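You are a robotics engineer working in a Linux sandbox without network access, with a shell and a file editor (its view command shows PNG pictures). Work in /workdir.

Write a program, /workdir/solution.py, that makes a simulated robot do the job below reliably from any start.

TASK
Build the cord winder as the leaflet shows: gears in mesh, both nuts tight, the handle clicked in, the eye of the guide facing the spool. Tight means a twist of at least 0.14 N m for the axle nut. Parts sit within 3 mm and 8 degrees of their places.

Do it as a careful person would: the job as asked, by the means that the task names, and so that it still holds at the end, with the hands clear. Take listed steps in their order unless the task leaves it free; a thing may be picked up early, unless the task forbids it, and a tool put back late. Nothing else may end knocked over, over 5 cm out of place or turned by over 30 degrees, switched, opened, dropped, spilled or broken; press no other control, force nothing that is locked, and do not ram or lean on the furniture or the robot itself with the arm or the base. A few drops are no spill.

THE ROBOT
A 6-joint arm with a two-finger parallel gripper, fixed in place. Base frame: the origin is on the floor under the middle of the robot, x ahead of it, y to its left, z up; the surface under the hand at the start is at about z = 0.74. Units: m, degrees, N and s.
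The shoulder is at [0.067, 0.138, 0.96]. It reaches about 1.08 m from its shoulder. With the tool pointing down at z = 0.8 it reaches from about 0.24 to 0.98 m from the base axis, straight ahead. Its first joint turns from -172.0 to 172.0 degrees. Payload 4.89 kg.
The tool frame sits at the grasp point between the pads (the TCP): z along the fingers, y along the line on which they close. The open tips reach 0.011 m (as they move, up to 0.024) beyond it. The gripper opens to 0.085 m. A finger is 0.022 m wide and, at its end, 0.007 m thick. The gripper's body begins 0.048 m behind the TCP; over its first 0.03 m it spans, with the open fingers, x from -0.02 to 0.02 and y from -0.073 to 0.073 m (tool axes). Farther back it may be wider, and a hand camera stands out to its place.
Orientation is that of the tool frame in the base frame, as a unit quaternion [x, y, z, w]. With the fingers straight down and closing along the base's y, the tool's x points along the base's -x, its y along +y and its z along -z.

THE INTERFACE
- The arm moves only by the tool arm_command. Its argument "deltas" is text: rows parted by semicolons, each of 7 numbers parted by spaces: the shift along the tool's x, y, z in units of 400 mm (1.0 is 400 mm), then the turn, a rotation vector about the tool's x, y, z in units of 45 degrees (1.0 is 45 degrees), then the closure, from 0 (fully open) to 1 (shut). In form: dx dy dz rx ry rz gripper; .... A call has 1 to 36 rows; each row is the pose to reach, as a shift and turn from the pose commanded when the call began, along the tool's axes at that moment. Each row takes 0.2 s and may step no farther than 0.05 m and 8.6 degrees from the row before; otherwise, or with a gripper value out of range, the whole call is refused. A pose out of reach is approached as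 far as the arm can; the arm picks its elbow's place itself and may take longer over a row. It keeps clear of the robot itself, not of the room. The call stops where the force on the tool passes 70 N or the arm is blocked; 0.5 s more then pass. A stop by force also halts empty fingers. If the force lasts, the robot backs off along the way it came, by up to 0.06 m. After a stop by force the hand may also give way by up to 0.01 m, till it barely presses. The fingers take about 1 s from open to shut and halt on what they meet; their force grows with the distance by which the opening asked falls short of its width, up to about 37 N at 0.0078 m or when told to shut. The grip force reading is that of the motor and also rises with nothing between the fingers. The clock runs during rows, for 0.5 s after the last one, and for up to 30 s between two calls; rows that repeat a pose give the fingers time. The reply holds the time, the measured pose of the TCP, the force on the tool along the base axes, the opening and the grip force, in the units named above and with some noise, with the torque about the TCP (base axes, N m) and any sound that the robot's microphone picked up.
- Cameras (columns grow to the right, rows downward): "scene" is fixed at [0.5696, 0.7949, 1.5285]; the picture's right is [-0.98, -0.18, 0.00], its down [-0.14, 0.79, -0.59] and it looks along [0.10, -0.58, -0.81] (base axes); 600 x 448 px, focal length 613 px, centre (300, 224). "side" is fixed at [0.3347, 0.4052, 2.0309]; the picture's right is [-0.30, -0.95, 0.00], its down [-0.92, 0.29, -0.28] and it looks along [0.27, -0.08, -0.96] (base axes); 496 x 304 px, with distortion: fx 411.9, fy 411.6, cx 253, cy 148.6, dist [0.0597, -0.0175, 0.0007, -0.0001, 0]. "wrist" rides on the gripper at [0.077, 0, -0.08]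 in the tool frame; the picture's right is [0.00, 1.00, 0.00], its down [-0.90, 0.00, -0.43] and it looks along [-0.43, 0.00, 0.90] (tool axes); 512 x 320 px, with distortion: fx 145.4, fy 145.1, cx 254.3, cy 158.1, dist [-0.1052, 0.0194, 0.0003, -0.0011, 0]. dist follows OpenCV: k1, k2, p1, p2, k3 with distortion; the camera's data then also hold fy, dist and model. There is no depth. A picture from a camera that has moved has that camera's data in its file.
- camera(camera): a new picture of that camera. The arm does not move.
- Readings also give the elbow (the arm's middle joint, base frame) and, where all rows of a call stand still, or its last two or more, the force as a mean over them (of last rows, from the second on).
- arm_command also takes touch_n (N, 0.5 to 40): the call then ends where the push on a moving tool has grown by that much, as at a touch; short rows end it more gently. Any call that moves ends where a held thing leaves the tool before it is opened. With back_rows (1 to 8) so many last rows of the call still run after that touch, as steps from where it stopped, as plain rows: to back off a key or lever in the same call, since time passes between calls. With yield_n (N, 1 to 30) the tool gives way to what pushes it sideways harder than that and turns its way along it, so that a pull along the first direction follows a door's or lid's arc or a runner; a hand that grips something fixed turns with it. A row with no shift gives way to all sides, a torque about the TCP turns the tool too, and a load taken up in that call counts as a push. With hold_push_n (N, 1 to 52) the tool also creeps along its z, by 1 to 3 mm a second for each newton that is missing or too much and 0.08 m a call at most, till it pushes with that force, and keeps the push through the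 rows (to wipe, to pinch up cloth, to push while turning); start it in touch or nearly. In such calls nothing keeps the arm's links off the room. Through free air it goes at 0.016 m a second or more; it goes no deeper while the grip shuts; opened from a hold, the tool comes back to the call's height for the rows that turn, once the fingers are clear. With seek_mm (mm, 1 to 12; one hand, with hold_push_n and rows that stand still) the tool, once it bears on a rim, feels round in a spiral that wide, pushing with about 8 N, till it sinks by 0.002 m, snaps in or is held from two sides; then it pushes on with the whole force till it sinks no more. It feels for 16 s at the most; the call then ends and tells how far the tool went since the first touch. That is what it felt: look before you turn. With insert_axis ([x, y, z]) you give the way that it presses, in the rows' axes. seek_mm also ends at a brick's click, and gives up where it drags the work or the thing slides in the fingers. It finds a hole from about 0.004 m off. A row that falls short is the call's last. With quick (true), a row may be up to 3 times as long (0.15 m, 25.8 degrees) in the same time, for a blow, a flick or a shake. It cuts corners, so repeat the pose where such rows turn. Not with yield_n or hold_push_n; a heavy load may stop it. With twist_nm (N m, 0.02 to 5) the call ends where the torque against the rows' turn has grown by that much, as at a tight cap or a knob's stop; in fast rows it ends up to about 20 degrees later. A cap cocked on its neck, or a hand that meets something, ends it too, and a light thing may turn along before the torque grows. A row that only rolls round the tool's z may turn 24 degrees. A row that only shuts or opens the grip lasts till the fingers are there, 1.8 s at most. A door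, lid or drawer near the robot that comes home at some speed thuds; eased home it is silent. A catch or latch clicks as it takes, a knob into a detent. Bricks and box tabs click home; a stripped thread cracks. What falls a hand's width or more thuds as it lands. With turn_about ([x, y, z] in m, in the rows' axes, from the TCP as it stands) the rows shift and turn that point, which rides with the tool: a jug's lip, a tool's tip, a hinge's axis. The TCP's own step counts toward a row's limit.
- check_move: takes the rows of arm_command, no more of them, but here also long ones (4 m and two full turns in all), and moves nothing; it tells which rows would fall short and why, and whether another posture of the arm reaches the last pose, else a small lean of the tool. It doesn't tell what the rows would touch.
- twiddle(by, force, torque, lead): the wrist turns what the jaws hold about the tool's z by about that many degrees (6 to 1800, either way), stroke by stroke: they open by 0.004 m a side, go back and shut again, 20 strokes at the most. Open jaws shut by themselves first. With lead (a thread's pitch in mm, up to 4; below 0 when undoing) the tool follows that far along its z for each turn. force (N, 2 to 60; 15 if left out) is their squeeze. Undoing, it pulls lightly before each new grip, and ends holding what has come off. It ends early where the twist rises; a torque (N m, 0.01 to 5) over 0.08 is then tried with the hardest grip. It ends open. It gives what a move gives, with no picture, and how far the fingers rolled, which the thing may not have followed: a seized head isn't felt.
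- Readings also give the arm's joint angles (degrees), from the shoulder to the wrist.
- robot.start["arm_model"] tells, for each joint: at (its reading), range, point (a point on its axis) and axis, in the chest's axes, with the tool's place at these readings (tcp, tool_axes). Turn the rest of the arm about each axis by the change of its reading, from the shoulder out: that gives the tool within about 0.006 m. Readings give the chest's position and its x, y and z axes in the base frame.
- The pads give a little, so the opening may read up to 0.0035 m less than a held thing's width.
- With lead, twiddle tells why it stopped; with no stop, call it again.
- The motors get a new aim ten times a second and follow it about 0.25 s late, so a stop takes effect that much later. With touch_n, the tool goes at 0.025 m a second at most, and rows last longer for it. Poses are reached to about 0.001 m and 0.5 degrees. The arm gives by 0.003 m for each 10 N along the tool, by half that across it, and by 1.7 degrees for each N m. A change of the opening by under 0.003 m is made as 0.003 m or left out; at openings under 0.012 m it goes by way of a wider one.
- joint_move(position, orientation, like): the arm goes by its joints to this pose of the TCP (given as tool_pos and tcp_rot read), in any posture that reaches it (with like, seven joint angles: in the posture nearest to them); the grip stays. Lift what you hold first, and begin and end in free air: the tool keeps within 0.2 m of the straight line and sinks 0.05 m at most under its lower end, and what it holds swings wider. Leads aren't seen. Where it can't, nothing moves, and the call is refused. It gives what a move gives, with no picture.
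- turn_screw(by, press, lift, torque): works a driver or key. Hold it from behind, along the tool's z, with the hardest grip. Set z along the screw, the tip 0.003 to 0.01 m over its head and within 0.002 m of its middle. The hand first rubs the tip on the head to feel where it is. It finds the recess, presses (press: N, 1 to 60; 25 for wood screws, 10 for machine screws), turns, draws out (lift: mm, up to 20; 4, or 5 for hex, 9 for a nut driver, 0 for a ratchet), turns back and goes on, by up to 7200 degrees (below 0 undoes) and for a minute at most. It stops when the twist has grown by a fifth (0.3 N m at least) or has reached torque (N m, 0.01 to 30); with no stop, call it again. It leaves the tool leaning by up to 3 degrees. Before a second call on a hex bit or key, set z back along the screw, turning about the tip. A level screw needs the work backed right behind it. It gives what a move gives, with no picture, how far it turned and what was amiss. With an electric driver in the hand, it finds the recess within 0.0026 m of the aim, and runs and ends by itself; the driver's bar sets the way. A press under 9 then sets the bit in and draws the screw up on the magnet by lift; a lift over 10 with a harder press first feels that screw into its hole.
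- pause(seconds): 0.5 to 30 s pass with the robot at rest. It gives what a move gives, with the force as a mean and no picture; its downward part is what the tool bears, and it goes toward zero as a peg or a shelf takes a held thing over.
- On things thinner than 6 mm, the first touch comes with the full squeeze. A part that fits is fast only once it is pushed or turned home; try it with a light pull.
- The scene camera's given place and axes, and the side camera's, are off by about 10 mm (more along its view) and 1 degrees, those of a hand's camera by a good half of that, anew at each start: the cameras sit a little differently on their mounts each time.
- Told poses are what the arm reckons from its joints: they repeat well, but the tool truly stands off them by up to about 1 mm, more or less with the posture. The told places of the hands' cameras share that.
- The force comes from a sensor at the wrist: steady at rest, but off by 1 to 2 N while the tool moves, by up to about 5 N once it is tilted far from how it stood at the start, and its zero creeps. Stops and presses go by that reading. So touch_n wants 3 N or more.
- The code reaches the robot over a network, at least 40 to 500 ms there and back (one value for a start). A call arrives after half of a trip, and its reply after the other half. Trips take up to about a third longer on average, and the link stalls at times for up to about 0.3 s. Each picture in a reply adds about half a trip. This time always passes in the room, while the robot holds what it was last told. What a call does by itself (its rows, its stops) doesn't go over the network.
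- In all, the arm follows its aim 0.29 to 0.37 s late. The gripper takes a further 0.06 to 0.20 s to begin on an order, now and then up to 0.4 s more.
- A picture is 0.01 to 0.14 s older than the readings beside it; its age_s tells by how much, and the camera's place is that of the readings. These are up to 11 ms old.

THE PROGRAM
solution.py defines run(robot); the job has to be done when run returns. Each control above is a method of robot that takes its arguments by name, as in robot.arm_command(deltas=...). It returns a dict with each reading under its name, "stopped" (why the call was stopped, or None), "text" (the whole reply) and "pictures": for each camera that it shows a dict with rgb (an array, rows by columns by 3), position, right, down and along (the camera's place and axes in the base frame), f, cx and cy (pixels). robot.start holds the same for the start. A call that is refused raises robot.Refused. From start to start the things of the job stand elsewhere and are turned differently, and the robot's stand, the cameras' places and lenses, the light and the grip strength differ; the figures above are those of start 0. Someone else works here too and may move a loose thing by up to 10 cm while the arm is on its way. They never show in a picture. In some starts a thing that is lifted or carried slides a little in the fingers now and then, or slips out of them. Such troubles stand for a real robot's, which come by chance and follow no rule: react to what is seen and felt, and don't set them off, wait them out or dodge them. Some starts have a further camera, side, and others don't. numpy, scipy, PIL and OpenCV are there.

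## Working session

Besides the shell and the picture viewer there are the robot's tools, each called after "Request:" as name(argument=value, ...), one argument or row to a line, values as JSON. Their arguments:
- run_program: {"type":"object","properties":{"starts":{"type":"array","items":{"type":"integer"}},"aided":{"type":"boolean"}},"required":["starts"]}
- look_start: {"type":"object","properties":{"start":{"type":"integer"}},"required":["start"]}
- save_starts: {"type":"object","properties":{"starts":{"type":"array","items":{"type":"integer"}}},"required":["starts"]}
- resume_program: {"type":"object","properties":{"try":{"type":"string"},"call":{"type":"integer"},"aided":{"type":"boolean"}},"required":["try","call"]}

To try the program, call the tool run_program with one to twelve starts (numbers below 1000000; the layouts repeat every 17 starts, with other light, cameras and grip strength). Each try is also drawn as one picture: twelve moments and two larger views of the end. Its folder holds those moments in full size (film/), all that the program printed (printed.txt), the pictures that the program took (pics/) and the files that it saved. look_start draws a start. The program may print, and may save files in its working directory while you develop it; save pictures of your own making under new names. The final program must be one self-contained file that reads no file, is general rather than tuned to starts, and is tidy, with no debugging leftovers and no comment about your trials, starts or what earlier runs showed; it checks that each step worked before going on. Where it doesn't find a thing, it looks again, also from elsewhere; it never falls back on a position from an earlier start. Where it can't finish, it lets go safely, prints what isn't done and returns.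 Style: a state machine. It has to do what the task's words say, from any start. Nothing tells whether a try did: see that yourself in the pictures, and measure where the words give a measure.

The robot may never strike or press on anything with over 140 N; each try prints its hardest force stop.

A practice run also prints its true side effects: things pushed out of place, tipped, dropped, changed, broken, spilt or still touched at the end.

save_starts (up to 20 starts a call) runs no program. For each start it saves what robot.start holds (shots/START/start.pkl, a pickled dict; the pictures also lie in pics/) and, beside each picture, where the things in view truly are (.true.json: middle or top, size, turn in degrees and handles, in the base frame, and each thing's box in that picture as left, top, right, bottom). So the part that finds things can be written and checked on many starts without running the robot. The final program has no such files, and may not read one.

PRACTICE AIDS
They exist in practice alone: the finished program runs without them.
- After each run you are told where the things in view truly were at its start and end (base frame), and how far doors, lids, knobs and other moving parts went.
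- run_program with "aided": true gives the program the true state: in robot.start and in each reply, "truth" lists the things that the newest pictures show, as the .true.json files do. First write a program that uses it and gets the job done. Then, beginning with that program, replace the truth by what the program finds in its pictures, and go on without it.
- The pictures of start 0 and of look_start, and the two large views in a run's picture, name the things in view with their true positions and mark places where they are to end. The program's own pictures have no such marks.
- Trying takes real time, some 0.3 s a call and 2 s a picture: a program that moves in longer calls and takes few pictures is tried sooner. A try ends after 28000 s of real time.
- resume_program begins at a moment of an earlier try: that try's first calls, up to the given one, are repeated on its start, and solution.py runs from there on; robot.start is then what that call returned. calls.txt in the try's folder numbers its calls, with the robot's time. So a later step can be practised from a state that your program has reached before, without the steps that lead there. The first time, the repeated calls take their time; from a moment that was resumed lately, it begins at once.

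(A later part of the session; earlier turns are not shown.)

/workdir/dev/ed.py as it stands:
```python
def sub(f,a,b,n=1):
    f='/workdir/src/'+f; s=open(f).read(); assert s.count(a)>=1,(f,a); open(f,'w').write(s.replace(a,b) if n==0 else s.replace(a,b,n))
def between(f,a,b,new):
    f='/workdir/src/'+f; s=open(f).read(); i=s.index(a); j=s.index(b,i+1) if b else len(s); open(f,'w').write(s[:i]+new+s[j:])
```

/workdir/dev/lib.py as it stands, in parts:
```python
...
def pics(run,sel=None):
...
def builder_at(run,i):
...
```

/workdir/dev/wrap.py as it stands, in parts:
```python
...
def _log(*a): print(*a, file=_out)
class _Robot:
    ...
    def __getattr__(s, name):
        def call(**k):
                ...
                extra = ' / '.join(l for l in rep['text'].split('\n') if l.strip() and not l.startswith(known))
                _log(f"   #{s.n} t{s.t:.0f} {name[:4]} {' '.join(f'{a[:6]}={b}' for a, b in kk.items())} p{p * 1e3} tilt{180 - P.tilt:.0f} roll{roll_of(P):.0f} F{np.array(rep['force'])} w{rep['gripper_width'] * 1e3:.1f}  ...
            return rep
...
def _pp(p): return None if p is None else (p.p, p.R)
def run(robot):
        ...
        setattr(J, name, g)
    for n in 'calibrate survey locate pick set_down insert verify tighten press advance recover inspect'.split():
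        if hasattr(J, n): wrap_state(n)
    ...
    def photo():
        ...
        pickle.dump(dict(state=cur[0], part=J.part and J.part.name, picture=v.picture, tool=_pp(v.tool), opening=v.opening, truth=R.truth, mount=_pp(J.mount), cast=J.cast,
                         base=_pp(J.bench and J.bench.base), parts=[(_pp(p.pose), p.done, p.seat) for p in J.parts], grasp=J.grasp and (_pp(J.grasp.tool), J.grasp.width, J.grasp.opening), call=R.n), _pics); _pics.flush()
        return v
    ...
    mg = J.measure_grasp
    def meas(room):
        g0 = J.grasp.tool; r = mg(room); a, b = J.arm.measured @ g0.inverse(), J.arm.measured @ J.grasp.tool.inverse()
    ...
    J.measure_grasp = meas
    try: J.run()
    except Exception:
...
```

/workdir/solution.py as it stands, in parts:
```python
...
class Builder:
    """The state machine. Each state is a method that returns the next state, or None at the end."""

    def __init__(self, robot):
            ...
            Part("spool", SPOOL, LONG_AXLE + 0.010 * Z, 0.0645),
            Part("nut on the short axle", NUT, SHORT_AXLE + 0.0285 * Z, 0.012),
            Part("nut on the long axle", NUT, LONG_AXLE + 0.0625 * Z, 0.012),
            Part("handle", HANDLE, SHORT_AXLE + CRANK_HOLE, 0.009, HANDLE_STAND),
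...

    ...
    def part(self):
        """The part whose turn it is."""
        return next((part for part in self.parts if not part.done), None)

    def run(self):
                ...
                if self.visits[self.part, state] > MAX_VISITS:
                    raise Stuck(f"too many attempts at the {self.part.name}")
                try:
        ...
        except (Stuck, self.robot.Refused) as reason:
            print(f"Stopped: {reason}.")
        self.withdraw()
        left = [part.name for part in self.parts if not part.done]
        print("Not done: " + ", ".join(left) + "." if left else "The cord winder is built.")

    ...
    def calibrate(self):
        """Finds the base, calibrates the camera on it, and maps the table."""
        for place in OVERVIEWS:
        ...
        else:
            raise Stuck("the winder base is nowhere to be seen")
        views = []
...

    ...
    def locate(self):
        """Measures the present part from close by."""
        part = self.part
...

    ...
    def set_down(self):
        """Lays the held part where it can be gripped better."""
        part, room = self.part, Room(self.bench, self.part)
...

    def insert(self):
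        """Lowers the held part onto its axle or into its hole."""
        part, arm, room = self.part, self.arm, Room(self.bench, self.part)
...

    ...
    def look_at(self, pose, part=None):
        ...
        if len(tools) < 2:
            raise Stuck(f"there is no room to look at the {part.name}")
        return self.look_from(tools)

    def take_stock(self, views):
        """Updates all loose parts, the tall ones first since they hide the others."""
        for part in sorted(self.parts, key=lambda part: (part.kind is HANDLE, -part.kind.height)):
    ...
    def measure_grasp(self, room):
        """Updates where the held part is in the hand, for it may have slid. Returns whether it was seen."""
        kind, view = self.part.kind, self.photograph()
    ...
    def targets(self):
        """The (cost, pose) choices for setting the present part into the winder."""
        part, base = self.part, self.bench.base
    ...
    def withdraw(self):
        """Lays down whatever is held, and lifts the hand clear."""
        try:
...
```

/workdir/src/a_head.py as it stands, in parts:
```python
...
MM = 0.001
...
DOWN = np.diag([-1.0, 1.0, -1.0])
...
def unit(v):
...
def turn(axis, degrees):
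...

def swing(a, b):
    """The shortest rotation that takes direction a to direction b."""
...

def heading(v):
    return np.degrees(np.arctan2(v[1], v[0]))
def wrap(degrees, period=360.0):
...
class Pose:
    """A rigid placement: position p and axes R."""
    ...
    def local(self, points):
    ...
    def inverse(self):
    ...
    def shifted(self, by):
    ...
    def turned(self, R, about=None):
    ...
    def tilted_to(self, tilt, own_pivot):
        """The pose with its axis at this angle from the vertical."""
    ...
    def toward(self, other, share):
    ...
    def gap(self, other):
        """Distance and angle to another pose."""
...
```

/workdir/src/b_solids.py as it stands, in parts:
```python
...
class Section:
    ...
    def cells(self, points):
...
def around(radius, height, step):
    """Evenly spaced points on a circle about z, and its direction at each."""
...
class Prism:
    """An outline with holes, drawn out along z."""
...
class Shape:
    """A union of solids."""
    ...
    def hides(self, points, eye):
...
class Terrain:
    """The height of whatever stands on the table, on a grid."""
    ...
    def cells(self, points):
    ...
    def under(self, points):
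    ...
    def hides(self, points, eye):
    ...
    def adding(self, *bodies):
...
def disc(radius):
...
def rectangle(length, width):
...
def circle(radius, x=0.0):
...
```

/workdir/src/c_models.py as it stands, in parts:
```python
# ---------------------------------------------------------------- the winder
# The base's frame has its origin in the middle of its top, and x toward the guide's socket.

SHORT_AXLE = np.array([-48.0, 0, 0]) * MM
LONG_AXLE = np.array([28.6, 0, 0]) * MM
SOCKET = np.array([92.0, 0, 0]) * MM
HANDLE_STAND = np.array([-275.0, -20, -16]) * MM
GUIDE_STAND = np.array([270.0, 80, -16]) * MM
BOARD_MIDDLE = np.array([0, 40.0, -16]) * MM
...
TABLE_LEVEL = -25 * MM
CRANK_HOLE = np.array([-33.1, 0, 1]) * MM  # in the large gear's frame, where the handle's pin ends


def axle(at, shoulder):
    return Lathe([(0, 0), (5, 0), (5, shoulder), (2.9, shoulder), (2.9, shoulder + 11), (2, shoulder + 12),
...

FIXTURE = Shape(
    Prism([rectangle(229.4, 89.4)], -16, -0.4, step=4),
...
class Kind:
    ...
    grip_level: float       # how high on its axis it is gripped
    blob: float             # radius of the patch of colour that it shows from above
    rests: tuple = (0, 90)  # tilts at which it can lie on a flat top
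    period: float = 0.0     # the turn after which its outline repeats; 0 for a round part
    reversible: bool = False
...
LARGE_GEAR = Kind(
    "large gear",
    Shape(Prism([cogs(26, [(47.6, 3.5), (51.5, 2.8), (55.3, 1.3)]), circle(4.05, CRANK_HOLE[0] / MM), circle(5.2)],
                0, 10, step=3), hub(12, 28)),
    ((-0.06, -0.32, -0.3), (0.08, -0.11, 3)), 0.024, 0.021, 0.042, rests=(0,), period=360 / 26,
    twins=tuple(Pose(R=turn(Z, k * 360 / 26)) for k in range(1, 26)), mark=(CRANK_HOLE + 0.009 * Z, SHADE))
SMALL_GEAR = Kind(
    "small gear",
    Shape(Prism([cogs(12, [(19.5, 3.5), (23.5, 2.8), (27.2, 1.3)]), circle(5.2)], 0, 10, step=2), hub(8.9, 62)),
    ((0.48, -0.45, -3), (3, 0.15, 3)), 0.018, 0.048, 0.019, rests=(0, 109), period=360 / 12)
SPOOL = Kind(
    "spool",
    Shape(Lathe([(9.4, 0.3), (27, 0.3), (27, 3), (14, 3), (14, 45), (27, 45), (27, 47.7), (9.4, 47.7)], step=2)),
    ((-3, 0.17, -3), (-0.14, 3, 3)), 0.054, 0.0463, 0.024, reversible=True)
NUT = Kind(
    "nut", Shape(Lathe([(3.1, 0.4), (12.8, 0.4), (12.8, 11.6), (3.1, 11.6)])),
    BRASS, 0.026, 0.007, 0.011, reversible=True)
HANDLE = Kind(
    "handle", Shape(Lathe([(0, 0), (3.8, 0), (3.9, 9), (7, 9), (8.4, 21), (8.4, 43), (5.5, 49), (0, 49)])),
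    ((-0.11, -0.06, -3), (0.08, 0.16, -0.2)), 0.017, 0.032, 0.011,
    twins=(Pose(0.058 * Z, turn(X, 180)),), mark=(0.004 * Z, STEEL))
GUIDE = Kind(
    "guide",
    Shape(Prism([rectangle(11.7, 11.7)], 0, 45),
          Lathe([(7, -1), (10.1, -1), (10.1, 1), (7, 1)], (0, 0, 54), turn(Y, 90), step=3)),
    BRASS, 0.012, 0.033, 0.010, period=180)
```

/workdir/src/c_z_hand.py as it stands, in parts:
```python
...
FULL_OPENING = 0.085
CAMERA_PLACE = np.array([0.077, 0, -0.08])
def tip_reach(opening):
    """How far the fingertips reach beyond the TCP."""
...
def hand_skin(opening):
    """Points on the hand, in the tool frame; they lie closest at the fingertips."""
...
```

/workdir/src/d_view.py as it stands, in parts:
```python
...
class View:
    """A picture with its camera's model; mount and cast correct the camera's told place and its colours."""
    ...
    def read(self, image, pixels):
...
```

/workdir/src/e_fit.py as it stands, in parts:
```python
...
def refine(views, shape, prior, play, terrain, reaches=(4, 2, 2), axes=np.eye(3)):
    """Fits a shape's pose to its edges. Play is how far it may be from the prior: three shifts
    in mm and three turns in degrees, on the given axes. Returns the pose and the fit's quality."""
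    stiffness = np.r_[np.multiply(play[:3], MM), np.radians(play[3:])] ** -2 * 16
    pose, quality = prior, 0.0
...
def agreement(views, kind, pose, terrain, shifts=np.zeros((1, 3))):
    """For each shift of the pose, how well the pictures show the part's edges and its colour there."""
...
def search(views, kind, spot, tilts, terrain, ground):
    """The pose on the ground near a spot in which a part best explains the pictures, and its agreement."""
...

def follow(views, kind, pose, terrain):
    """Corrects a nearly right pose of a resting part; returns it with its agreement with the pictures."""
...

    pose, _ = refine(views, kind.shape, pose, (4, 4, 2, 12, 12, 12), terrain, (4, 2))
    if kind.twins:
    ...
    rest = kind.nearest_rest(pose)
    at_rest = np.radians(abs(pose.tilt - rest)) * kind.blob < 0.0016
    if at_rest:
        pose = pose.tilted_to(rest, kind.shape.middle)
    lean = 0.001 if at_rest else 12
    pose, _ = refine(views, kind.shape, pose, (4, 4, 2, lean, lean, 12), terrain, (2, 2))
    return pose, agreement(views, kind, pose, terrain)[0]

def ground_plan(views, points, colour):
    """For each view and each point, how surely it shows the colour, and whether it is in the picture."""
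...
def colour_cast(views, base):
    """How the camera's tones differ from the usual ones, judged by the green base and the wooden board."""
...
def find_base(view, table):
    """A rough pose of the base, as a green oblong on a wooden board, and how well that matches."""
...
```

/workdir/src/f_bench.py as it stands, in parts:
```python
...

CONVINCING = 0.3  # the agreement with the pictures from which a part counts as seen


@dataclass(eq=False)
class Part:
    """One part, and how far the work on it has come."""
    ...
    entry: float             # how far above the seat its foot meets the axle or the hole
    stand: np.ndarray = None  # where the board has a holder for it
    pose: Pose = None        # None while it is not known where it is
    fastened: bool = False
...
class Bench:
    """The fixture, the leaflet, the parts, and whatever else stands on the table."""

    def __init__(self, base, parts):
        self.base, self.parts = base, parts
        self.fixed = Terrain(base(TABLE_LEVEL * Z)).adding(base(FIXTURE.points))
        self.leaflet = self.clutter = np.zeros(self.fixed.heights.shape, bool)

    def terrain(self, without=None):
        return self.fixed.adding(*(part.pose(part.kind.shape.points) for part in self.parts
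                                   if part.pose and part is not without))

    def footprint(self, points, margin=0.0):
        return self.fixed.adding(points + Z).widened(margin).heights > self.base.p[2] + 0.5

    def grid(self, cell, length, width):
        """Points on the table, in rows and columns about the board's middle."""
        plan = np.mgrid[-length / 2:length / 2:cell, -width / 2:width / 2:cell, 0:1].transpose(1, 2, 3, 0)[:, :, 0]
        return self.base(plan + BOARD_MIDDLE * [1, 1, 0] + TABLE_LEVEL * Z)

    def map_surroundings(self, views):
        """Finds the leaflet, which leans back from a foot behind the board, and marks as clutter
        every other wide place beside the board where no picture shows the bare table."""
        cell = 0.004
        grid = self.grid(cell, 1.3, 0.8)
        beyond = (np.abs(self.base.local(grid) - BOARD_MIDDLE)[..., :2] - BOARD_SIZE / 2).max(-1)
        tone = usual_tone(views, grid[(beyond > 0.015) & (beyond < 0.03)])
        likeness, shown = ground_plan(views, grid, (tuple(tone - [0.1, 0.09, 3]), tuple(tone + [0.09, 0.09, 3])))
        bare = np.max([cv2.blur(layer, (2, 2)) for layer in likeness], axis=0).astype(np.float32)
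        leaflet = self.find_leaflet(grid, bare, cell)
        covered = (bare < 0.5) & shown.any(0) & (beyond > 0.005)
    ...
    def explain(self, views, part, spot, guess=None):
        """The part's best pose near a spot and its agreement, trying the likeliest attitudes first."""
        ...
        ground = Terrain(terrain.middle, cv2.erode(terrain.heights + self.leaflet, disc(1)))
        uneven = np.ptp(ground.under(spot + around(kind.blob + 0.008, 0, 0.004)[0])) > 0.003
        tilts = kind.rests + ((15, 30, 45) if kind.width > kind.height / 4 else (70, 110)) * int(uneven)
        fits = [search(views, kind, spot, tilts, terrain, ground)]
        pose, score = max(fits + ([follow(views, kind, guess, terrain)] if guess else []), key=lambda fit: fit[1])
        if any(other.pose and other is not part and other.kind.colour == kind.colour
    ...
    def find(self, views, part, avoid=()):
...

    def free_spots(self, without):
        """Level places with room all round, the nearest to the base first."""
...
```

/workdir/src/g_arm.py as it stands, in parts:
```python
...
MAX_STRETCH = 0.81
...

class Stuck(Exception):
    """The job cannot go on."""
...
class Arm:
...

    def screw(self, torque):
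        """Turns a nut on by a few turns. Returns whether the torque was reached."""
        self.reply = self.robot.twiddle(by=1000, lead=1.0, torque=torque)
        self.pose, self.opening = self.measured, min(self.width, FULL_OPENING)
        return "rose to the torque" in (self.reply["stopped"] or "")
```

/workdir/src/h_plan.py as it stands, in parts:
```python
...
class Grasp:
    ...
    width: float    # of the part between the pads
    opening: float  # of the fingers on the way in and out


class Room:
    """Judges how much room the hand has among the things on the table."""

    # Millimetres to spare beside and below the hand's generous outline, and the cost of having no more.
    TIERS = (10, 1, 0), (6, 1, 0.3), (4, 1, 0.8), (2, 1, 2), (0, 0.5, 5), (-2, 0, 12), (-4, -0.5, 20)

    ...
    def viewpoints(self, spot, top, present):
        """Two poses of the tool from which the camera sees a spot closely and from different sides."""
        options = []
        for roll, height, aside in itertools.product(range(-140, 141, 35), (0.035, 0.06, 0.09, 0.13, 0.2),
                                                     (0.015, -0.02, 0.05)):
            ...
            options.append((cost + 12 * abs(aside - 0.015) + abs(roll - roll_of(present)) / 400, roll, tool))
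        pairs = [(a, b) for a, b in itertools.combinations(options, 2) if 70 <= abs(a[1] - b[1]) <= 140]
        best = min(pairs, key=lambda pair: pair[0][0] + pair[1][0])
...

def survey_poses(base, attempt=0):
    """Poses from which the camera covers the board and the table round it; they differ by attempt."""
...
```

View /tmp/a.png

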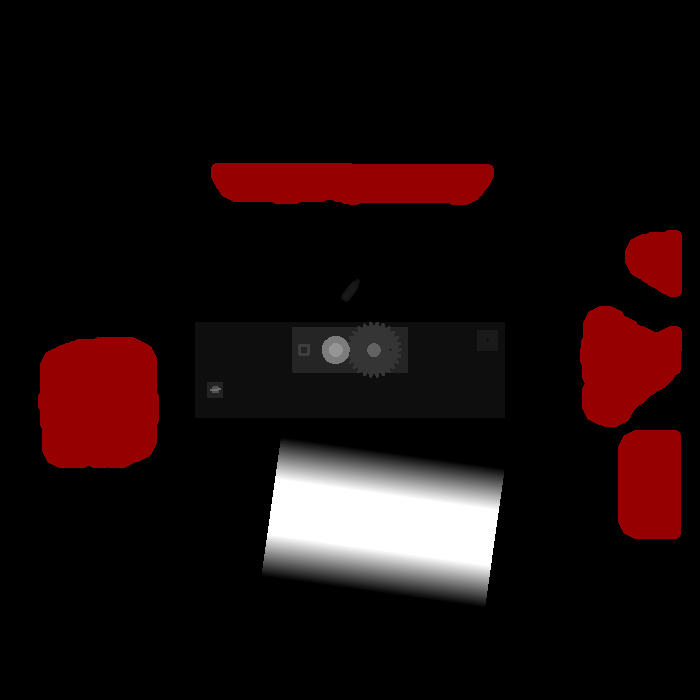

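```bash
cd /workdir; cp -r src src_v1; cd dev; export OMP_NUM_THREADS=1 OPENBLAS_NUM_THREADS=1; python - <<'EOF'
from ed import *
# ---- models
between('c_models.py','FIXTURE = Shape(','@dataclass','''BOARD = Shape(
    Prism([rectangle(619.2, 189.2)], -25, -16, BOARD_MIDDLE[:2] / MM, step=8),
    Prism([rectangle(40, 40), circle(4.8)], -16, -8, HANDLE_STAND[:2] / MM, step=4),
    Prism([rectangle(30, 30), rectangle(14.5, 14.5)], -16, -2, GUIDE_STAND[:2] / MM, step=4))
BASE = Shape(
    Prism([rectangle(229.4, 89.4)], -16, -0.4, step=4),
    Prism([rectangle(20.8, 20.8), rectangle(13.1, 13.1)], -0.4, 16, SOCKET[:2] / MM, step=2),
    axle(SHORT_AXLE, 28.5), axle(LONG_AXLE, 62.5))
FIXTURE = Shape(*BOARD.solids, *BASE.solids, step=10)


''')
sub('c_models.py','''    period: float = 0.0 ''','''    leans: tuple = (15, 30, 45, 68)  # further tilts, where it is propped up
    period: float = 0.0 ''')
sub('c_models.py','rests=(0,), period=360 / 26,','rests=(0,), leans=(12, 25, 40), period=360 / 26,')
sub('c_models.py','rests=(0, 109), period=360 / 12)','rests=(0, 109), leans=(15, 30, 78, 94, 124, 140),\n    period=360 / 12)')
sub('c_models.py','0.017, 0.032, 0.011,','0.017, 0.032, 0.011, leans=(70, 110),')
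sub('c_models.py','0.033, 0.010, period=180)','0.033, 0.010, leans=(72, 108), period=180)')
sub('c_models.py',"# The base's frame has its origin in the middle of its top, and x toward the guide's socket.","# The base's frame has its origin in the middle of its top, and x toward the guide's socket.\n# The board's frame is that of the base in its usual place.")
# ---- fitting
sub('e_fit.py','def follow(views, kind, pose, terrain):','def follow(views, kind, pose, terrain, lean=12):')
sub('e_fit.py','(4, 4, 2, 12, 12, 12), terrain, (4, 2))','(4, 4, 2, lean, lean, 12), terrain, (4, 2))')
sub('e_fit.py','''        pose = pose.tilted_to(rest, kind.shape.middle)
    lean = 0.001 if at_rest else 12
''','''        pose, lean = pose.tilted_to(rest, kind.shape.middle), 0
''')
sub('e_fit.py','''    at_rest = np.radians(abs(pose.tilt - rest)) * kind.blob < 0.0016
    if at_rest:
''','''    if np.radians(abs(pose.tilt - rest)) * kind.blob < 0.0016:
''')
sub('e_fit.py','stiffness = np.r_[np.multiply(play[:3], MM), np.radians(play[3:])] ** -2 * 16','stiffness = 16 / (np.r_[np.multiply(play[:3], MM), np.radians(play[3:])] + 1e-6) ** 2')
# ---- bench
sub('f_bench.py','''    stand: np.ndarray = None  # where the board has a holder for it
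''','''    travel: float = 0.0      # how far above the seat it rests until it is fastened
    stand: np.ndarray = None  # where the board has a holder for it
''')
between('f_bench.py','    def __init__(self, base, parts)','    def footprint','''    def __init__(self, base, parts):
        self.board, self.base, self.parts = base, base, parts
        self.fixed = Terrain(base(TABLE_LEVEL * Z)).adding(base(BOARD.points))

    def bodies(self, without):
        return [part.pose(part.kind.shape.points) for part in self.parts if part.pose and part is not without]

    def terrain(self, without=None):
        return self.fixed.adding(self.base(BASE.points), *self.bodies(without))

    def track_base(self, views, span=0):
        """Follows the loose base, with all that is mounted, from up to span steps away. Returns whether it is seen."""
        terrain, steps = self.fixed.adding(*self.bodies(None)), range(-span, span + 1)
        guesses = [self.base @ Pose((0.04 * i, 0.04 * j, 0), turn(Z, 20 * k))
                   for i, j, k in itertools.product(steps, repeat=3) if abs(k) < 2]
        reaches = (16, 16, 8, 4, 2) if span else (8, 4, 2)
        base, quality = max((refine(views, BASE, guess, (40, 40, 0, 0, 0, 20), terrain, reaches) for guess in guesses),
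                            key=lambda fit: fit[1])
        seats = [SHORT_AXLE, SOCKET]
        if quality > CONVINCING and np.linalg.norm(base(seats) - self.base(seats), axis=1).max() > 0.001:
            for part in self.parts:
                if part.done:
                    part.pose = base @ self.base.inverse() @ part.pose
            self.base = base
        return quality > CONVINCING / 2

''')
s=open('../src/f_bench.py').read(); i=s.index('    def footprint'); s=s[:i]+s[i:].replace('self.base','self.board'); open('../src/f_bench.py','w').write(s)
sub('f_bench.py','''        uneven = np.ptp(ground.under(spot + around(kind.blob + 0.008, 0, 0.004)[0])) > 0.003
        tilts = kind.rests + ((15, 30, 45) if kind.width > kind.height / 4 else (70, 110)) * int(uneven)
        fits = [search(views, kind, spot, tilts, terrain, ground)]
''','''        uneven = np.ptp(ground.under(spot + around(kind.shape.radius + 0.005, 0, 0.004)[0])) > 0.003
        fits = [search(views, kind, spot, kind.rests + kind.leans * int(uneven), terrain, ground)]
''')
between('f_bench.py','    def free_spots',None,'''    def free_spots(self, part, near):
        """Level places with room all round to lay a part on, the nearest first."""
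        terrain, cell = self.terrain(part), 0.004
        grid = self.grid(cell, 0.7, 0.5)
        grid[..., 2] = terrain.under(grid)
        level = cv2.morphologyEx(grid[..., 2], cv2.MORPH_GRADIENT, disc(1)) < 0.002
        room = cv2.distanceTransform(np.uint8(level & ~self.clutter[terrain.cells(grid)]), cv2.DIST_L2, 5) * cell
        merit = 20 * np.minimum(room, 0.06) - np.linalg.norm(grid - near, axis=-1)
        merit -= 5 * np.maximum(np.linalg.norm((grid - SHOULDER)[..., :2], axis=-1), 0.75)
        for _ in range(4):
            spot = grid[np.unravel_index(merit.argmax(), merit.shape)]
            merit[np.linalg.norm(grid - spot, axis=-1) < 0.1] = -np.inf
            yield spot


''')
# ---- arm
sub('g_arm.py','''class Stuck(''','''class Blocked(Exception):
    """The hand met something that was not known to be there."""


class Stuck(''')
between('g_arm.py','    def screw(','        self.pose, self.opening = self.measured','''    def screw(self, degrees, torque):
        """Turns a nut with a pitch of one millimetre. Returns whether the torque was reached."""
        self.reply = self.robot.twiddle(by=degrees, lead=1.0 if degrees > 0 else -1.0, torque=torque)
''')
# ---- planning
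between('h_plan.py','        options = []\n        for roll, height','        pairs = [','''        options, outward = [], unit((spot - SHOULDER) * [1, 1, 0])
        lean = 0.5 * (stretch(tool_pose(spot + 0.03 * outward + 0.15 * Z, -Z, 0)) > MAX_STRETCH)
        for roll, height, aside in itertools.product(range(-140, 141, 35), (0.035, 0.06, 0.09, 0.13, 0.2),
                                                     (0.015, -0.02, 0.05)):
            tool = tool_pose(np.r_[spot[:2], top + 0.04 * lean], unit(lean * outward - Z), roll)
            tool = tool @ Pose((-aside, 0, -height))
            hidden = self.terrain.hides(spot + around(0.014, 0.004, 0.008)[0], tool(CAMERA_PLACE)).mean()
            cost = 3 * self.cost(tool.shifted(-0.008 * Z), FULL_OPENING) + 6 * hidden + 20 * height
            options.append((cost + 12 * abs(aside - 0.015) + abs(roll - roll_of(present)) / 400, roll, tool))
''')
EOF
cat > ../src/i_job.py <<'EOF'
# ---------------------------------------------------------------- the job

OVERVIEWS = [(0.6, 0.14, 1.06), (0.5, 0.42, 1.06), (0.55, -0.2, 1.06), (0.38, 0.14, 1.1)]
TABLE_HEIGHT = 0.74
NUT_TORQUE = 0.25
SEATED = 0.0025  # how far from its seat a part may end
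SAG = 0.02       # how far a held part may slide down before it would leave the fingers
MAX_VISITS = 12  # how often one part may send the machine into the same state


class Builder:
    """The state machine. Each state is a method that returns the next state, or None at the end."""

    def __init__(self, robot):
        self.robot, self.arm = robot, Arm(robot)
        self.mount, self.cast = Pose(), np.zeros(3)
        self.bench = None
        self.grasp = None           # how the present part is held, while it is
        self.detour = False         # whether it is held only to be laid down again
        self.mirages = []           # places where a closer look did not show it
        self.stock_is_fresh = False
        self.crank_is_known = False
        self.visits = collections.Counter()
        self.parts = [
            Part("large gear", LARGE_GEAR, SHORT_AXLE, 0.0405),
            Part("small gear", SMALL_GEAR, LONG_AXLE, 0.0745),
            Part("spool", SPOOL, LONG_AXLE + 0.010 * Z, 0.0645),
            Part("nut on the short axle", NUT, SHORT_AXLE + 0.0285 * Z, 0.012, 0.006),
            Part("nut on the long axle", NUT, LONG_AXLE + 0.0625 * Z, 0.012, 0.006),
            Part("handle", HANDLE, SHORT_AXLE + CRANK_HOLE, 0.009, 0.002, HANDLE_STAND),
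            Part("guide", GUIDE, SOCKET, 0.016, stand=GUIDE_STAND)]

    @property
    def part(self):
        """The part whose turn it is."""
        return next((part for part in self.parts if not part.done), None)

    @property
    def seat(self):
        return self.bench.base(self.part.seat)

    @property
    def held(self):
        """The pose of the part in the hand."""
        return self.arm.measured @ self.grasp.tool.inverse()

    def run(self):
        state = self.calibrate
        try:
            while state:
                self.visits[self.part, state] += 1
                if self.visits[self.part, state] > MAX_VISITS:
                    raise Stuck(f"too many attempts at the {self.part.name}")
                try:
                    state = state()
                except Dropped:
                    state = self.recover
                except Blocked:
                    state = self.back_off
        except (Stuck, self.robot.Refused) as reason:
            print(f"Stopped: {reason}.")
        self.withdraw()
        left = [part.name for part in self.parts if not part.done]
        print("Not done: " + ", ".join(left) + "." if left else "The cord winder is built.")

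    # ------------------------------------------------------------ states: finding things

    def calibrate(self):
        """Finds the base, calibrates the camera on it, and maps the table."""
        for place in OVERVIEWS:
            self.arm.move(Pose(place, turn(Y, -25) @ DOWN))
            overview = self.photograph()
            match, base = find_base(overview, TABLE_HEIGHT)
            base, _, quality = calibrate([overview], base, Pose(), (8, 4, 2))
            if match > 0.18 and quality > 0.25:
                break
        else:
            raise Stuck("the winder base is nowhere to be seen")
        views = []
        for tool in survey_poses(base) + calibration_poses(base):
            self.arm.move(tool)
            views.append(self.photograph())
        base, _, _ = calibrate(views[1:2], base, Pose(), (16, 8, 4, 2))
        base, self.mount, quality = calibrate(views, base, Pose(), (16, 8, 4, 2, 2))
        if quality < 0.33:
            return self.calibrate
        self.cast = colour_cast(views, base)
        self.arm.offset = np.mean([view.told.p - view.tool(CAMERA_PLACE) for view in views], axis=0)
        self.arm.pose = self.arm.pose.shifted(self.arm.offset)
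        views = [View(view.picture, view.tool, view.opening, self.mount, self.cast) for view in views + [overview]]
        self.bench = Bench(base, self.parts)
        self.bench.map_surroundings(views)
        return self.take_stock(views)

    def survey(self):
        """Looks over the table again, from new places each time."""
        views = self.look_from(survey_poses(self.bench.board, self.visits[self.part, self.survey]))
        if not self.bench.track_base(views) and not self.bench.track_base(views[1:4], span=3):
            return self.survey
        return self.take_stock(views)

    def locate(self):
        """Measures the present part from close by."""
        part, spot = self.part, self.part.middle
        if part.kind is HANDLE and not self.crank_is_known:
            return self.locate_crank
        views = self.look_at(part)
        part.pose, score = self.bench.explain(views, part, spot, part.pose)
        if score < CONVINCING:
            part.pose = None
            self.mirages.append(spot)
            return self.survey
        if np.linalg.norm(part.middle - spot) > 0.012:
            return self.locate
        others = [other for other in self.parts if other.pose and not other.done and other is not part]
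        if not self.stock_is_fresh and any(self.bench.has_moved(views, other) for other in others
                                           if np.linalg.norm(other.pose.p - spot) < 0.18):
            return self.survey
        return self.pick

    def locate_crank(self):
        """Measures where the large gear has its hole for the handle, since it may have turned."""
        gear = self.parts[0]
        views, terrain = self.look_at(gear), self.bench.terrain(gear)
        if not self.bench.track_base(views):
            return self.survey
        pose, score = follow_upright(views, LARGE_GEAR, gear.pose, terrain)
        if score > CONVINCING:
            gear.pose, self.crank_is_known = Pose(gear.pose.p, pose.R), True
            self.part.seat = crank_seat(self.bench.base.local(pose(CRANK_HOLE)))
        return self.locate

    # ------------------------------------------------------------ states: bringing a part to its place

    def pick(self):
        """Grips and lifts the part, if possible so that it can be mounted without another grip."""
        part, kind, arm = self.part, self.part.kind, self.arm
        room, self.stock_is_fresh = Room(self.bench, part), False
        plan, self.detour = choose_grasp(room, kind, part.pose, self.targets()), False
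        if plan[0] > TIGHT:
            other = choose_grasp(room, kind, part.pose, self.resting_places())
            if other[0] + 5 + TIGHT * self.visits[part, self.set_down] < plan[0]:
                plan, self.detour = other, True
        _, grasp, part.pose = plan
        if not grasp:
            return self.survey
        tool = part.pose @ grasp.tool
        self.travel(tool @ STANDOFF, FULL_OPENING)
        seen, score = follow([self.photograph()], kind, part.pose, room.terrain, lean=0)
        if score < CONVINCING / 2 or np.linalg.norm((seen(kind.shape.middle) - part.middle)[:2]) > 0.004:
            return self.locate
        arm.grip(grasp.opening)
        arm.feel(tool)
        if arm.pose.gap(tool)[0] < 0.0025:
            arm.grip(0)
            if -0.004 < arm.width - grasp.width < 0.002:
                off = Pose(tool.local(arm.measured.p) * [1, 0, 1])
                self.grasp = Grasp(grasp.tool @ off, grasp.width, grasp.opening)
                if not arm.feel(arm.pose.shifted(0.025 * Z), force=8):
                    return self.inspect
                self.grasp = None
            arm.grip(grasp.opening)
        arm.move(tool @ STANDOFF)
        return self.locate

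    def inspect(self):
        """Looks whether the lifted part is held well enough to go on with."""
        seen = self.measure_grasp(self.photograph())
        firm = self.grasp.bite(self.part.kind) > 0.005 or self.visits[self.part, self.set_down] > 1
        return self.insert if seen and firm and not self.detour else self.set_down

    def set_down(self):
        """Lays the held part where it can be gripped better."""
        part, room = self.part, Room(self.bench, self.part)
        part.pose = best_resting_place(room, part.kind, self.grasp, self.resting_places(), self.targets()) or part.pose
        self.travel((part.pose @ self.grasp.tool).shifted((SAG + 0.02) * Z))
        self.arm.feel(self.arm.pose.shifted(-(SAG + 0.035) * Z), force=4)
        self.release()
        return self.locate

    def insert(self):
        """Lowers the held part onto its axle or into its hole."""
        part, arm, room = self.part, self.arm, Room(self.bench, self.part)
        target = best_target(room, self.grasp, self.targets())[1]
        if not target:
            return self.set_down
        self.travel(Pose(self.seat + (part.entry + SAG + 0.008) * Z, target.R) @ self.grasp.tool)
        view = self.photograph()
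        if not self.measure_grasp(view):
            return self.set_down
        if not self.bench.track_base([view]):
            return self.survey
        arm.heard_snap = self.crank_is_known = False
        arm.move(Pose(self.seat + (part.entry + 0.015) * Z, target.R) @ self.grasp.tool)
        if not self.lower():
            return self.insert if self.visits[part, self.insert] % 3 else self.set_down
        if part.kind is HANDLE:
            self.square_crank()
        part.pose = self.held
        self.release()
        return self.verify

    # ------------------------------------------------------------ states: fastening and checking

    def verify(self):
        """Looks whether the part stands over its seat."""
        part, kind = self.part, self.part.kind
        upright = part.pose.tilted_to(0, np.zeros(3)).R
        part.pose = Pose(self.seat + part.travel * Z, upright)
        views = self.look_at(part, margin=0.01)
        self.bench.track_base(views)
        part.pose, score = follow_upright(views, kind, Pose(self.seat + part.travel * Z, upright),
                                          self.bench.terrain(part), rises=(0, 0.009))
        if score < CONVINCING / 2 or np.linalg.norm((part.pose.p - self.seat)[:2]) > 0.004:
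            return self.locate
        return self.gauge

    def gauge(self):
        """Feels with the fingertips how high the part stands over its seat."""
        part, arm = self.part, self.arm
        top = self.seat[2] + part.kind.height + tip_reach(part.kind.straddle)
        self.hover(np.r_[self.seat[:2], top + min(part.entry, 0.012) + 0.006], part.kind.straddle)
        touched = arm.feel(arm.pose.shifted((top - 0.006 - arm.pose.p[2]) * Z), force=4)
        rise = arm.measured.p[2] - top
        part.pose = Pose(self.seat + rise * Z, part.pose.R)
        on_its_way = touched and -SEATED < rise < part.entry - 0.001
        if on_its_way and part.kind is HANDLE and not arm.heard_snap:
            return self.press
        arm.move(arm.pose.shifted(0.025 * Z))
        if on_its_way and rise < SEATED and (part.fastened or part.kind is not NUT):
            return self.advance
        return self.tighten if on_its_way and part.kind is NUT else self.locate

    def tighten(self):
        """Screws the nut down until it resists with the wanted torque. One that binds early is eased first."""
        part, arm = self.part, self.arm
        place, opening = part.pose.p + (tip_reach(NUT.width) + 0.0015) * Z, NUT.width + 0.01
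        self.hover(place + 0.02 * Z, opening)
        if not arm.feel(Pose(place, arm.pose.R)):
            if part.fastened:
                arm.screw(-360, 2 * NUT_TORQUE)
            turns = (part.pose.p[2] - self.seat[2]) / MM
            part.fastened = any(arm.screw(1000, NUT_TORQUE) for _ in range(int(max(turns, 0) / 2.5) + 1))
            arm.grip(opening)
        arm.move(arm.pose.shifted(0.025 * Z))
        return self.gauge if part.fastened else self.verify

    def press(self):
        """Presses on the handle with the closed fingertips, harder each time, until it clicks in."""
        for force in (25, 38, 52):
            if not self.arm.heard_snap:
                self.arm.push(force, rows=10)
        self.arm.move(self.arm.pose.shifted(0.015 * Z))
        return self.gauge if self.arm.heard_snap else self.verify

    def advance(self):
        print(f"The {self.part.name} is in place.")
        self.part.done, self.mirages = True, []
        return self.part and (self.locate if self.part.pose else self.survey)

    # ------------------------------------------------------------ states: mishaps

    def recover(self):
        """The part has slipped out of the fingers: back to where it lay, into its place, or elsewhere."""
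        part, arm = self.part, self.arm
        print(f"The {part.name} slipped out of the fingers.")
        self.grasp = None
        arm.move(arm.pose.shifted(0.04 * Z), stride=0.02)
        for place, state in ((self.seat, self.verify), (part.middle, self.locate)):
            if np.linalg.norm((arm.pose.p - place)[:2]) < 0.035:
                return state
        return self.survey

    def back_off(self):
        print("The hand met something on its way.")
        self.arm.move(self.arm.pose.shifted(0.06 * Z), stride=0.02)
        return self.survey

    # ------------------------------------------------------------ looking

    def photograph(self):
        picture = self.robot.camera(camera="wrist")["pictures"]["wrist"]
        return View(picture, self.arm.measured, self.arm.width, self.mount, self.cast)

    def look_from(self, tools):
        views = []
        for tool in tools:
            self.travel(tool, None if self.grasp else FULL_OPENING)
            views.append(self.photograph())
        return views

    def look_at(self, part, margin=0.0):
        top = part.pose(part.kind.shape.hull)[:, 2].max() + margin
        tools = Room(self.bench, part).viewpoints(part.middle, top, self.arm.pose)
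        if len(tools) < 2:
            raise Stuck(f"there is no room to look at the {part.name}")
        return self.look_from(tools)

    def take_stock(self, views):
        """Updates all loose parts, the tall ones first since they hide the others."""
        for part in sorted(self.parts, key=lambda part: (part.kind is HANDLE, -part.kind.height, part is self.part)):
            if not part.done and not (self.grasp and part is self.part):
                part.pose = self.bench.find(views, part, self.mirages if part is self.part else ())
        self.stock_is_fresh = True
        return self.inspect if self.grasp else self.locate if self.part.pose else self.survey

    def measure_grasp(self, view):
        """Updates where the held part is in the hand, for it may have slid. Returns whether it was seen."""
        if self.arm.width < self.grasp.width / 2:
            raise Dropped
        pose, score = follow_held(view, self.part.kind, self.held, self.bench.terrain(self.part))
        if score > CONVINCING / 2:
            self.grasp.tool = pose.inverse() @ view.tool
        self.part.pose = self.held
        return score > CONVINCING / 2

    # ------------------------------------------------------------ moving

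    def targets(self):
        """The (cost, pose) choices for setting the present part into the winder."""
        part, base = self.part, self.bench.base
        spins = np.arange(-180, 180, part.kind.period or 15)
        costs = np.abs(spins) / 10 * (part.kind is LARGE_GEAR)  # the leaflet shows its hole away from the spool
        if part.kind is SMALL_GEAR:
            spins = spins + SMALL_GEAR.period / 2 - heading(self.parts[0].pose.R[:, 0] @ base.R) * 26 / 12
        choices = [(cost, base @ Pose(part.seat + part.travel * Z, turn(Z, spin))) for cost, spin in zip(costs, spins)]
        return sorted(choices, key=lambda choice: choice[0])

    def resting_places(self):
        """The (cost, pose) choices for laying the present part aside."""
        part, kind, places = self.part, self.part.kind, []
        if part.stand is not None:
            places = [(2, self.bench.board @ Pose(part.stand, turn(Z, spin))) for spin in range(0, 360, 90)]
        for tilt, spot in itertools.product(kind.rests[bool(places):], self.bench.free_spots(part, part.middle)):
            for R in (turn(Z, spin) @ part.pose.tilted_to(tilt, kind.shape.middle).R for spin in range(0, 360, 45)):
                foot = spot - R @ kind.shape.middle * [1, 1, 0] + (0.001 - (kind.shape.hull @ R[2]).min()) * Z
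                places.append((5 * np.linalg.norm(spot - part.middle), Pose(foot, R)))
        return sorted(places, key=lambda choice: choice[0])

    def travel(self, target, opening=None):
        """Goes up, over everything on the way, and carefully down to a pose."""
        arm = self.arm
        opening = arm.opening if opening is None else opening
        load = [hand_skin(round(width, 3)) for width in (arm.width, arm.width if self.grasp else opening)]
        if self.grasp:
            load += [self.grasp.tool.local(self.part.kind.shape.hull) - SAG * Z @ pose.R for pose in (arm.pose, target)]
        level = Room(self.bench, self.part if self.grasp else None).cruising_level(arm.pose, target, np.vstack(load))
        up, over = (pose.shifted((level - pose.p[2]) * Z) if level > pose.p[2] + 0.002 else pose
                    for pose in (arm.pose, target))
        if up is not arm.pose and arm.move(up, stride=0.025):
            raise Blocked
        arm.opening = opening
        if arm.move(over) or over is not target and arm.feel(target, force=8):
            raise Blocked

    def hover(self, place, opening):
        """Brings the empty fingers over a place, pointing down and turned so that they have room."""
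        room, present = Room(self.bench, self.part), roll_of(self.arm.pose)
        roll = min(range(-90, 91, 15), key=lambda roll: abs(roll - present) / 500
                   + room.cost(tool_pose(place - 0.02 * Z, -Z, roll), opening))
        self.travel(tool_pose(place, -Z, roll))
        self.arm.grip(opening)

    def lower(self):
        """Lowers the held part, feeling for the way in if it lands early. Returns whether it went in."""
        part, arm = self.part, self.arm
        bottom = self.seat[2] + part.travel

        def sink():
            arm.feel(arm.pose.shifted((bottom - 0.005 - self.held.p[2]) * Z))
            return self.held.p[2] < bottom + 0.003

        for _ in range(3):
            if sink():
                return True
            self.measure_grasp(self.photograph())
            level = self.held.p[2]
            if level < bottom + 0.003:
                return True
            if part.kind is SMALL_GEAR and level < bottom + 0.014:
                for spin in (5, -10, 15, -20):  # tooth on tooth
                    arm.move(arm.pose.shifted(0.002 * Z).turned(turn(Z, spin), self.seat))
                    if sink():
                        return True
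            else:
                arm.push(10, rows=3, seek_mm=4)
            if self.held.p[2] > level - 0.0015:
                break
        return False

    def square_crank(self):
        """Turns the gears by the handle until it stands away from the spool, as in the leaflet."""
        base = self.bench.base
        self.part.seat = SHORT_AXLE + CRANK_HOLE
        angle = wrap(heading(base.local(self.held.p) - SHORT_AXLE) - 180)
        if abs(angle) > 3:
            for left in np.linspace(angle, 0, int(abs(angle) / 10) + 2)[1:]:
                shift = base(SHORT_AXLE + turn(Z, left) @ CRANK_HOLE) - self.held.p
                self.arm.feel(self.arm.pose.shifted(shift * [1, 1, 0]), force=10)

    def release(self):
        opening, self.grasp = self.grasp.opening, None
        self.arm.grip(opening)
        self.arm.move(self.arm.pose @ STANDOFF, stride=0.015)

    def withdraw(self):
        """Lays down whatever is held, and lifts the hand clear."""
        try:
            if self.grasp:
                self.set_down()
        except (Dropped, Blocked, self.robot.Refused):
            self.arm.grip(FULL_OPENING)
        self.arm.move(self.arm.pose.shifted(0.08 * Z))


def run(robot):
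    cv2.setNumThreads(1)
    Builder(robot).run()
EOF
python - <<'EOF'
from ed import *
sub('c_models.py','''    blob: float ''','''    straddle: float         # the opening at which the fingertips land on its top
    blob: float ''')
sub('c_models.py','0.024, 0.021, 0.042','0.024, 0.021, 0.013, 0.042')
sub('c_models.py','0.018, 0.048, 0.019','0.018, 0.048, 0.011, 0.019')
sub('c_models.py','0.054, 0.0463, 0.024','0.054, 0.0463, 0.028, 0.024')
sub('c_models.py','0.026, 0.007, 0.011','0.026, 0.007, 0.013, 0.011')
sub('c_models.py','0.017, 0.032, 0.011','0.017, 0.032, 0, 0.011')
sub('c_models.py','0.012, 0.033, 0.010','0.012, 0.033, 0, 0.010')
sub('c_models.py','''def axle(at''','''def crank_seat(near):
    """The point of the crank hole's circle that is nearest to a point, both in the base's frame."""
    return SHORT_AXLE + turn(Z, heading(SHORT_AXLE - near)) @ CRANK_HOLE


def axle(at''')
sub('e_fit.py','''def ground_plan(''','''def follow_upright(views, kind, pose, terrain, rises=(0,)):
    """Like follow, for a part that stands in its place, but may be turned or raised."""
    spins = np.arange(3) * kind.period / 3 if 0 < kind.period < 90 else (0,)
    return max((follow(views, kind, pose.turned(turn(Z, spin)).shifted(rise * Z), terrain, lean=0)
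                for spin in spins for rise in rises), key=lambda fit: fit[1])


def follow_held(view, kind, pose, terrain):
    """Like follow, for a part that may have slid down or swung between the pads. Changes
    as small as the picture's own errors count only in part."""
    closing, pads = view.tool.R[:, 1], view.tool(0.015 * Z)
    level = unit(np.cross(closing, Z))
    axes = np.column_stack([level, closing, np.cross(level, closing)])
    fits = []
    for slide, swing in itertools.product(range(0, 21, 4), (0, -14, 14)):
        guess = pose.shifted(-slide * MM * axes[:, 2]).turned(turn(closing, swing), pads)
        fit, _ = refine([view], kind.shape, guess, (1 + slide / 4, 0.2, 4, 0.3, 5, 1.5), terrain, axes=axes)
        fits.append((fit, agreement([view], kind, fit, terrain)[0] - slide / 300 - abs(swing) / 300))
    seen, score = max(fits, key=lambda fit: fit[1])
    shift, angle = pose.gap(seen)
    if np.radians(angle) * kind.shape.radius < 0.0012:
        seen = pose.toward(Pose(seen.p, pose.R), 1 if shift > 0.0012 else 0.4)
    return seen, score


def ground_plan(''')
sub('h_plan.py','''    opening: float  # of the fingers on the way in and out
''','''    opening: float  # of the fingers on the way in and out

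    def bite(self, kind):
        """How far from the fingertips the part reaches in between the pads."""
        points = self.tool.local(kind.shape.points)
        touching = (np.abs(points[:, 1]) > self.width / 2 - 0.0008) & (np.abs(points[:, 0]) < 0.011)
        return tip_reach(self.width) - points[touching, 2].min(initial=1)
''')
sub('h_plan.py','''def survey_poses(''','''def best_resting_place(room, kind, grasp, places, targets):
    """Where to lay a held part so that it is easily taken on to one of the targets; None if nowhere."""
    places = [(cost + room.cost(place @ grasp.tool, grasp.opening), place) for cost, place in places]
    best = (np.inf, None)
    for cost, place in sorted(places, key=lambda choice: choice[0]):
        if cost == np.inf or best[0] < TIGHT:
            break
        cost += min(choose_grasp(room, kind, place, targets)[0], 10 * TIGHT)
        best = min(best, (cost, place), key=lambda choice: choice[0])
    return best[1]


def survey_poses(''')
between('a_head.py','def swing(','def heading','')
EOF
grep -n "swing(" ../src/*.py
```

```text
(no output)
```

```bash
cd /workdir/dev; export OMP_NUM_THREADS=1 OPENBLAS_NUM_THREADS=1; python - <<'EOF'
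from ed import *
sub('i_job.py','''        self.arm.feel(self.arm.pose.shifted(-(SAG + 0.035) * Z), force=4)
''','''        drop = self.held(part.kind.shape.hull)[:, 2].min() - TABLE_HEIGHT + 0.01
        self.arm.feel(self.arm.pose.shifted(-drop * Z), force=4)
''')
sub('i_job.py','''        if on_its_way and part.kind is HANDLE and not arm.heard_snap:
''','''        if on_its_way and part.kind is HANDLE and not part.fastened:
''')
sub('i_job.py','''        return self.gauge if self.arm.heard_snap else self.verify
''','''        self.part.fastened = self.arm.heard_snap or self.visits[self.part, self.press] > 2
        return self.gauge if self.part.fastened else self.verify
''')
sub('i_job.py','arm.heard_snap = self.crank_is_known = False','part.fastened = arm.heard_snap = self.crank_is_known = False')
EOF
sed -i "s/recover inspect'/recover inspect gauge back_off locate_crank'/; s/def meas(room)/def meas(room)/" wrap.py; sed -i "s/ w{rep\['gripper_width'\] \* 1e3:.1f} / w{rep['gripper_width'] * 1e3:.1f} g{rep['finger_force']:.0f} /" wrap.py
python - <<'EOF'
s=open('/workdir/dev/wrap.py').read()
s=s.replace("base=_pp(J.bench and J.bench.base),","base=_pp(J.bench and J.bench.board), moved=_pp(J.bench and J.bench.base),")
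s=s.replace("    try: J.run()","""    tb = Bench.track_base
    def track(b, views, span=0):
        old = b.base; r = tb(b, views, span)
        if b.base is not old or not r: _log(f"  NOTE base seen={r} now{b.board.local(b.base.p) * 1e3} {heading(b.base.R[:, 0] @ b.board.R):.2f}", [(t['centre'], t['yaw']) for t in R.truth if t['name'] == 'winder base'])
        return r
    Bench.track_base = track
    try: J.run()""")
open('/workdir/dev/wrap.py','w').write(s)
EOF
cat > t_base.py <<'EOF'
from lib import *
for run in sys.argv[1:]:
    V=pics(run); J=builder_at(run,9); b=J.bench.base; out=[]
    for i,v in enumerate(V):
        st=v.d['state']
        if not(st=='insert' or st=='verify' and V[i-1].d['state']=='insert'): continue
        for p,(pose,done,seat) in zip(J.parts,v.d['parts']): p.pose=pose and Pose(*pose); p.done=done
        if st=='insert': J.part.pose=v.tool@Pose(*v.d['grasp'][0]).inverse()
        W=[v] if st=='insert' else V[i:i+2]; T=J.bench.fixed.adding(*J.bench.bodies(None))
        r=[refine(W,BASE,b@Pose(d,turn(Z,a)),(40,40,0,0,0,20),T,(8,4,2)) for d,a in (((0,0,0),0),((.003,-.003,0),1),((.05,.03,0),5),((.06,0,0),0))]
        e=[np.linalg.norm(x[0]([SHORT_AXLE,SOCKET])-b([SHORT_AXLE,SOCKET]),axis=1).max()*1e3 for x in r]
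        out.append('%s%s %.1f/%.1f q%.2f %.2f %.2f'%(st[0],v.d['part'][:2],e[0],e[1],r[0][1],r[2][1],r[3][1]))
    print(run,' | '.join(out[:14]))
EOF
python t_base.py 011_start3 011_start58 011_start65 011_start55 010_start2
```

```text
011_start3 ila 0.7/0.7 q0.56 0.15 0.20 | vla 0.4/0.4 q0.51 0.10 0.13 | ism 1.6/1.5 q0.52 0.12 0.16 | vsm 0.4/0.3 q0.54 0.09 0.13 | isp 1.2/1.2 q0.49 0.08 0.15 | vsp 0.3/0.3 q0.49 0.06 0.16 | inu 0.3/0.3 q0.55 0.07 0.17 | vnu 0.3/0.3 q0.48 0.08 0.17 | inu 0.3/0.3 q0.60 0.07 0.19 | vnu 0.1/0.1 q0.57 0.07 0.13 | iha 0.9/0.9 q0.53 0.12 0.14 | vha 0.4/0.4 q0.54 0.11 0.17 | igu 0.5/0.6 q0.55 0.11 0.20 | vgu 0.1/0.1 q0.50 0.06 0.21
011_start58 ila 0.7/0.7 q0.47 0.07 0.18 | vla 0.9/0.9 q0.50 0.09 0.17 | ism 1.6/1.5 q0.48 0.10 0.17 | vsm 0.4/0.4 q0.47 0.09 0.14 | isp 1.0/1.0 q0.46 0.05 0.19 | vsp 0.2/0.2 q0.43 0.07 0.15 | inu 1.7/1.7 q0.50 0.09 0.16 | vnu 0.4/0.4 q0.42 0.09 0.17 | inu 0.9/0.9 q0.50 0.08 0.14 | vnu 0.5/0.5 q0.50 0.06 0.15 | iha 1.2/1.2 q0.61 0.10 0.26 | vha 0.3/0.3 q0.44 0.11 0.16 | igu 0.8/0.8 q0.49 0.07 0.14 | vgu 0.3/0.3 q0.49 0.06 0.14
011_start65 ila 0.2/0.2 q0.56 0.08 0.18 | vla 0.2/0.2 q0.53 0.10 0.18 | ism 0.3/0.3 q0.45 0.19 0.16 | vsm 0.5/0.4 q0.48 0.10 0.21 | isp 0.2/0.3 q0.49 0.07 0.15 | vsp 0.5/0.5 q0.48 0.06 0.16 | inu 0.5/0.5 q0.46 0.06 0.15 | vnu 0.5/0.5 q0.47 0.10 0.21 | inu 0.4/0.4 q0.47 0.10 0.12 | vnu 0.4/0.4 q0.53 0.09 0.16 | iha 0.4/0.5 q0.63 0.09 0.74 | vha 0.6/0.6 q0.48 0.11 0.16 | igu 0.5/0.5 q0.47 0.12 0.14 | vgu 0.4/0.4 q0.49 0.04 0.19
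011_start55 ila 0.4/0.4 q0.57 0.13 0.17 | vla 0.6/0.6 q0.58 0.08 0.15 | ism 1.4/1.4 q0.57 0.14 0.16 | vsm 0.3/0.3 q0.53 0.09 0.15 | isp 0.7/0.7 q0.53 0.09 0.15 | vsp 0.5/0.5 q0.51 0.08 0.16 | inu 0.6/0.6 q0.53 0.08 0.15 | vnu 0.6/0.6 q0.50 0.09 0.16 | inu 0.8/0.8 q0.53 0.10 0.13 | vnu 0.3/0.3 q0.55 0.07 0.16 | iha 1.4/1.4 q0.49 0.17 0.34 | vha 0.3/0.3 q0.49 0.11 0.18 | igu 0.6/0.6 q0.46 0.11 0.21 | vgu 0.3/0.3 q0.53 0.07 0.21
010_start2 ila 1.2/1.2 q0.55 0.09 0.45 | vla 0.4/0.4 q0.58 0.09 0.16 | ism 0.4/0.4 q0.52 0.13 0.15 | vsm 0.1/0.2 q0.52 0.10 0.14 | ism 1.2/0.7 q0.54 0.13 0.16 | vsm 0.3/0.2 q0.52 0.09 0.16 | isp 1.1/1.1 q0.53 0.08 0.15 | vsp 0.4/0.4 q0.56 0.04 0.19 | inu 1.3/1.4 q0.54 0.06 0.15 | vnu 0.5/0.5 q0.53 0.08 0.21 | inu 0.4/0.5 q0.62 0.08 0.18 | vnu 0.3/0.3 q0.53 0.05 0.15 | iha 1.6/1.6 q0.53 0.24 0.37 | vha 0.1/0.1 q0.49 0.11 0.17
```

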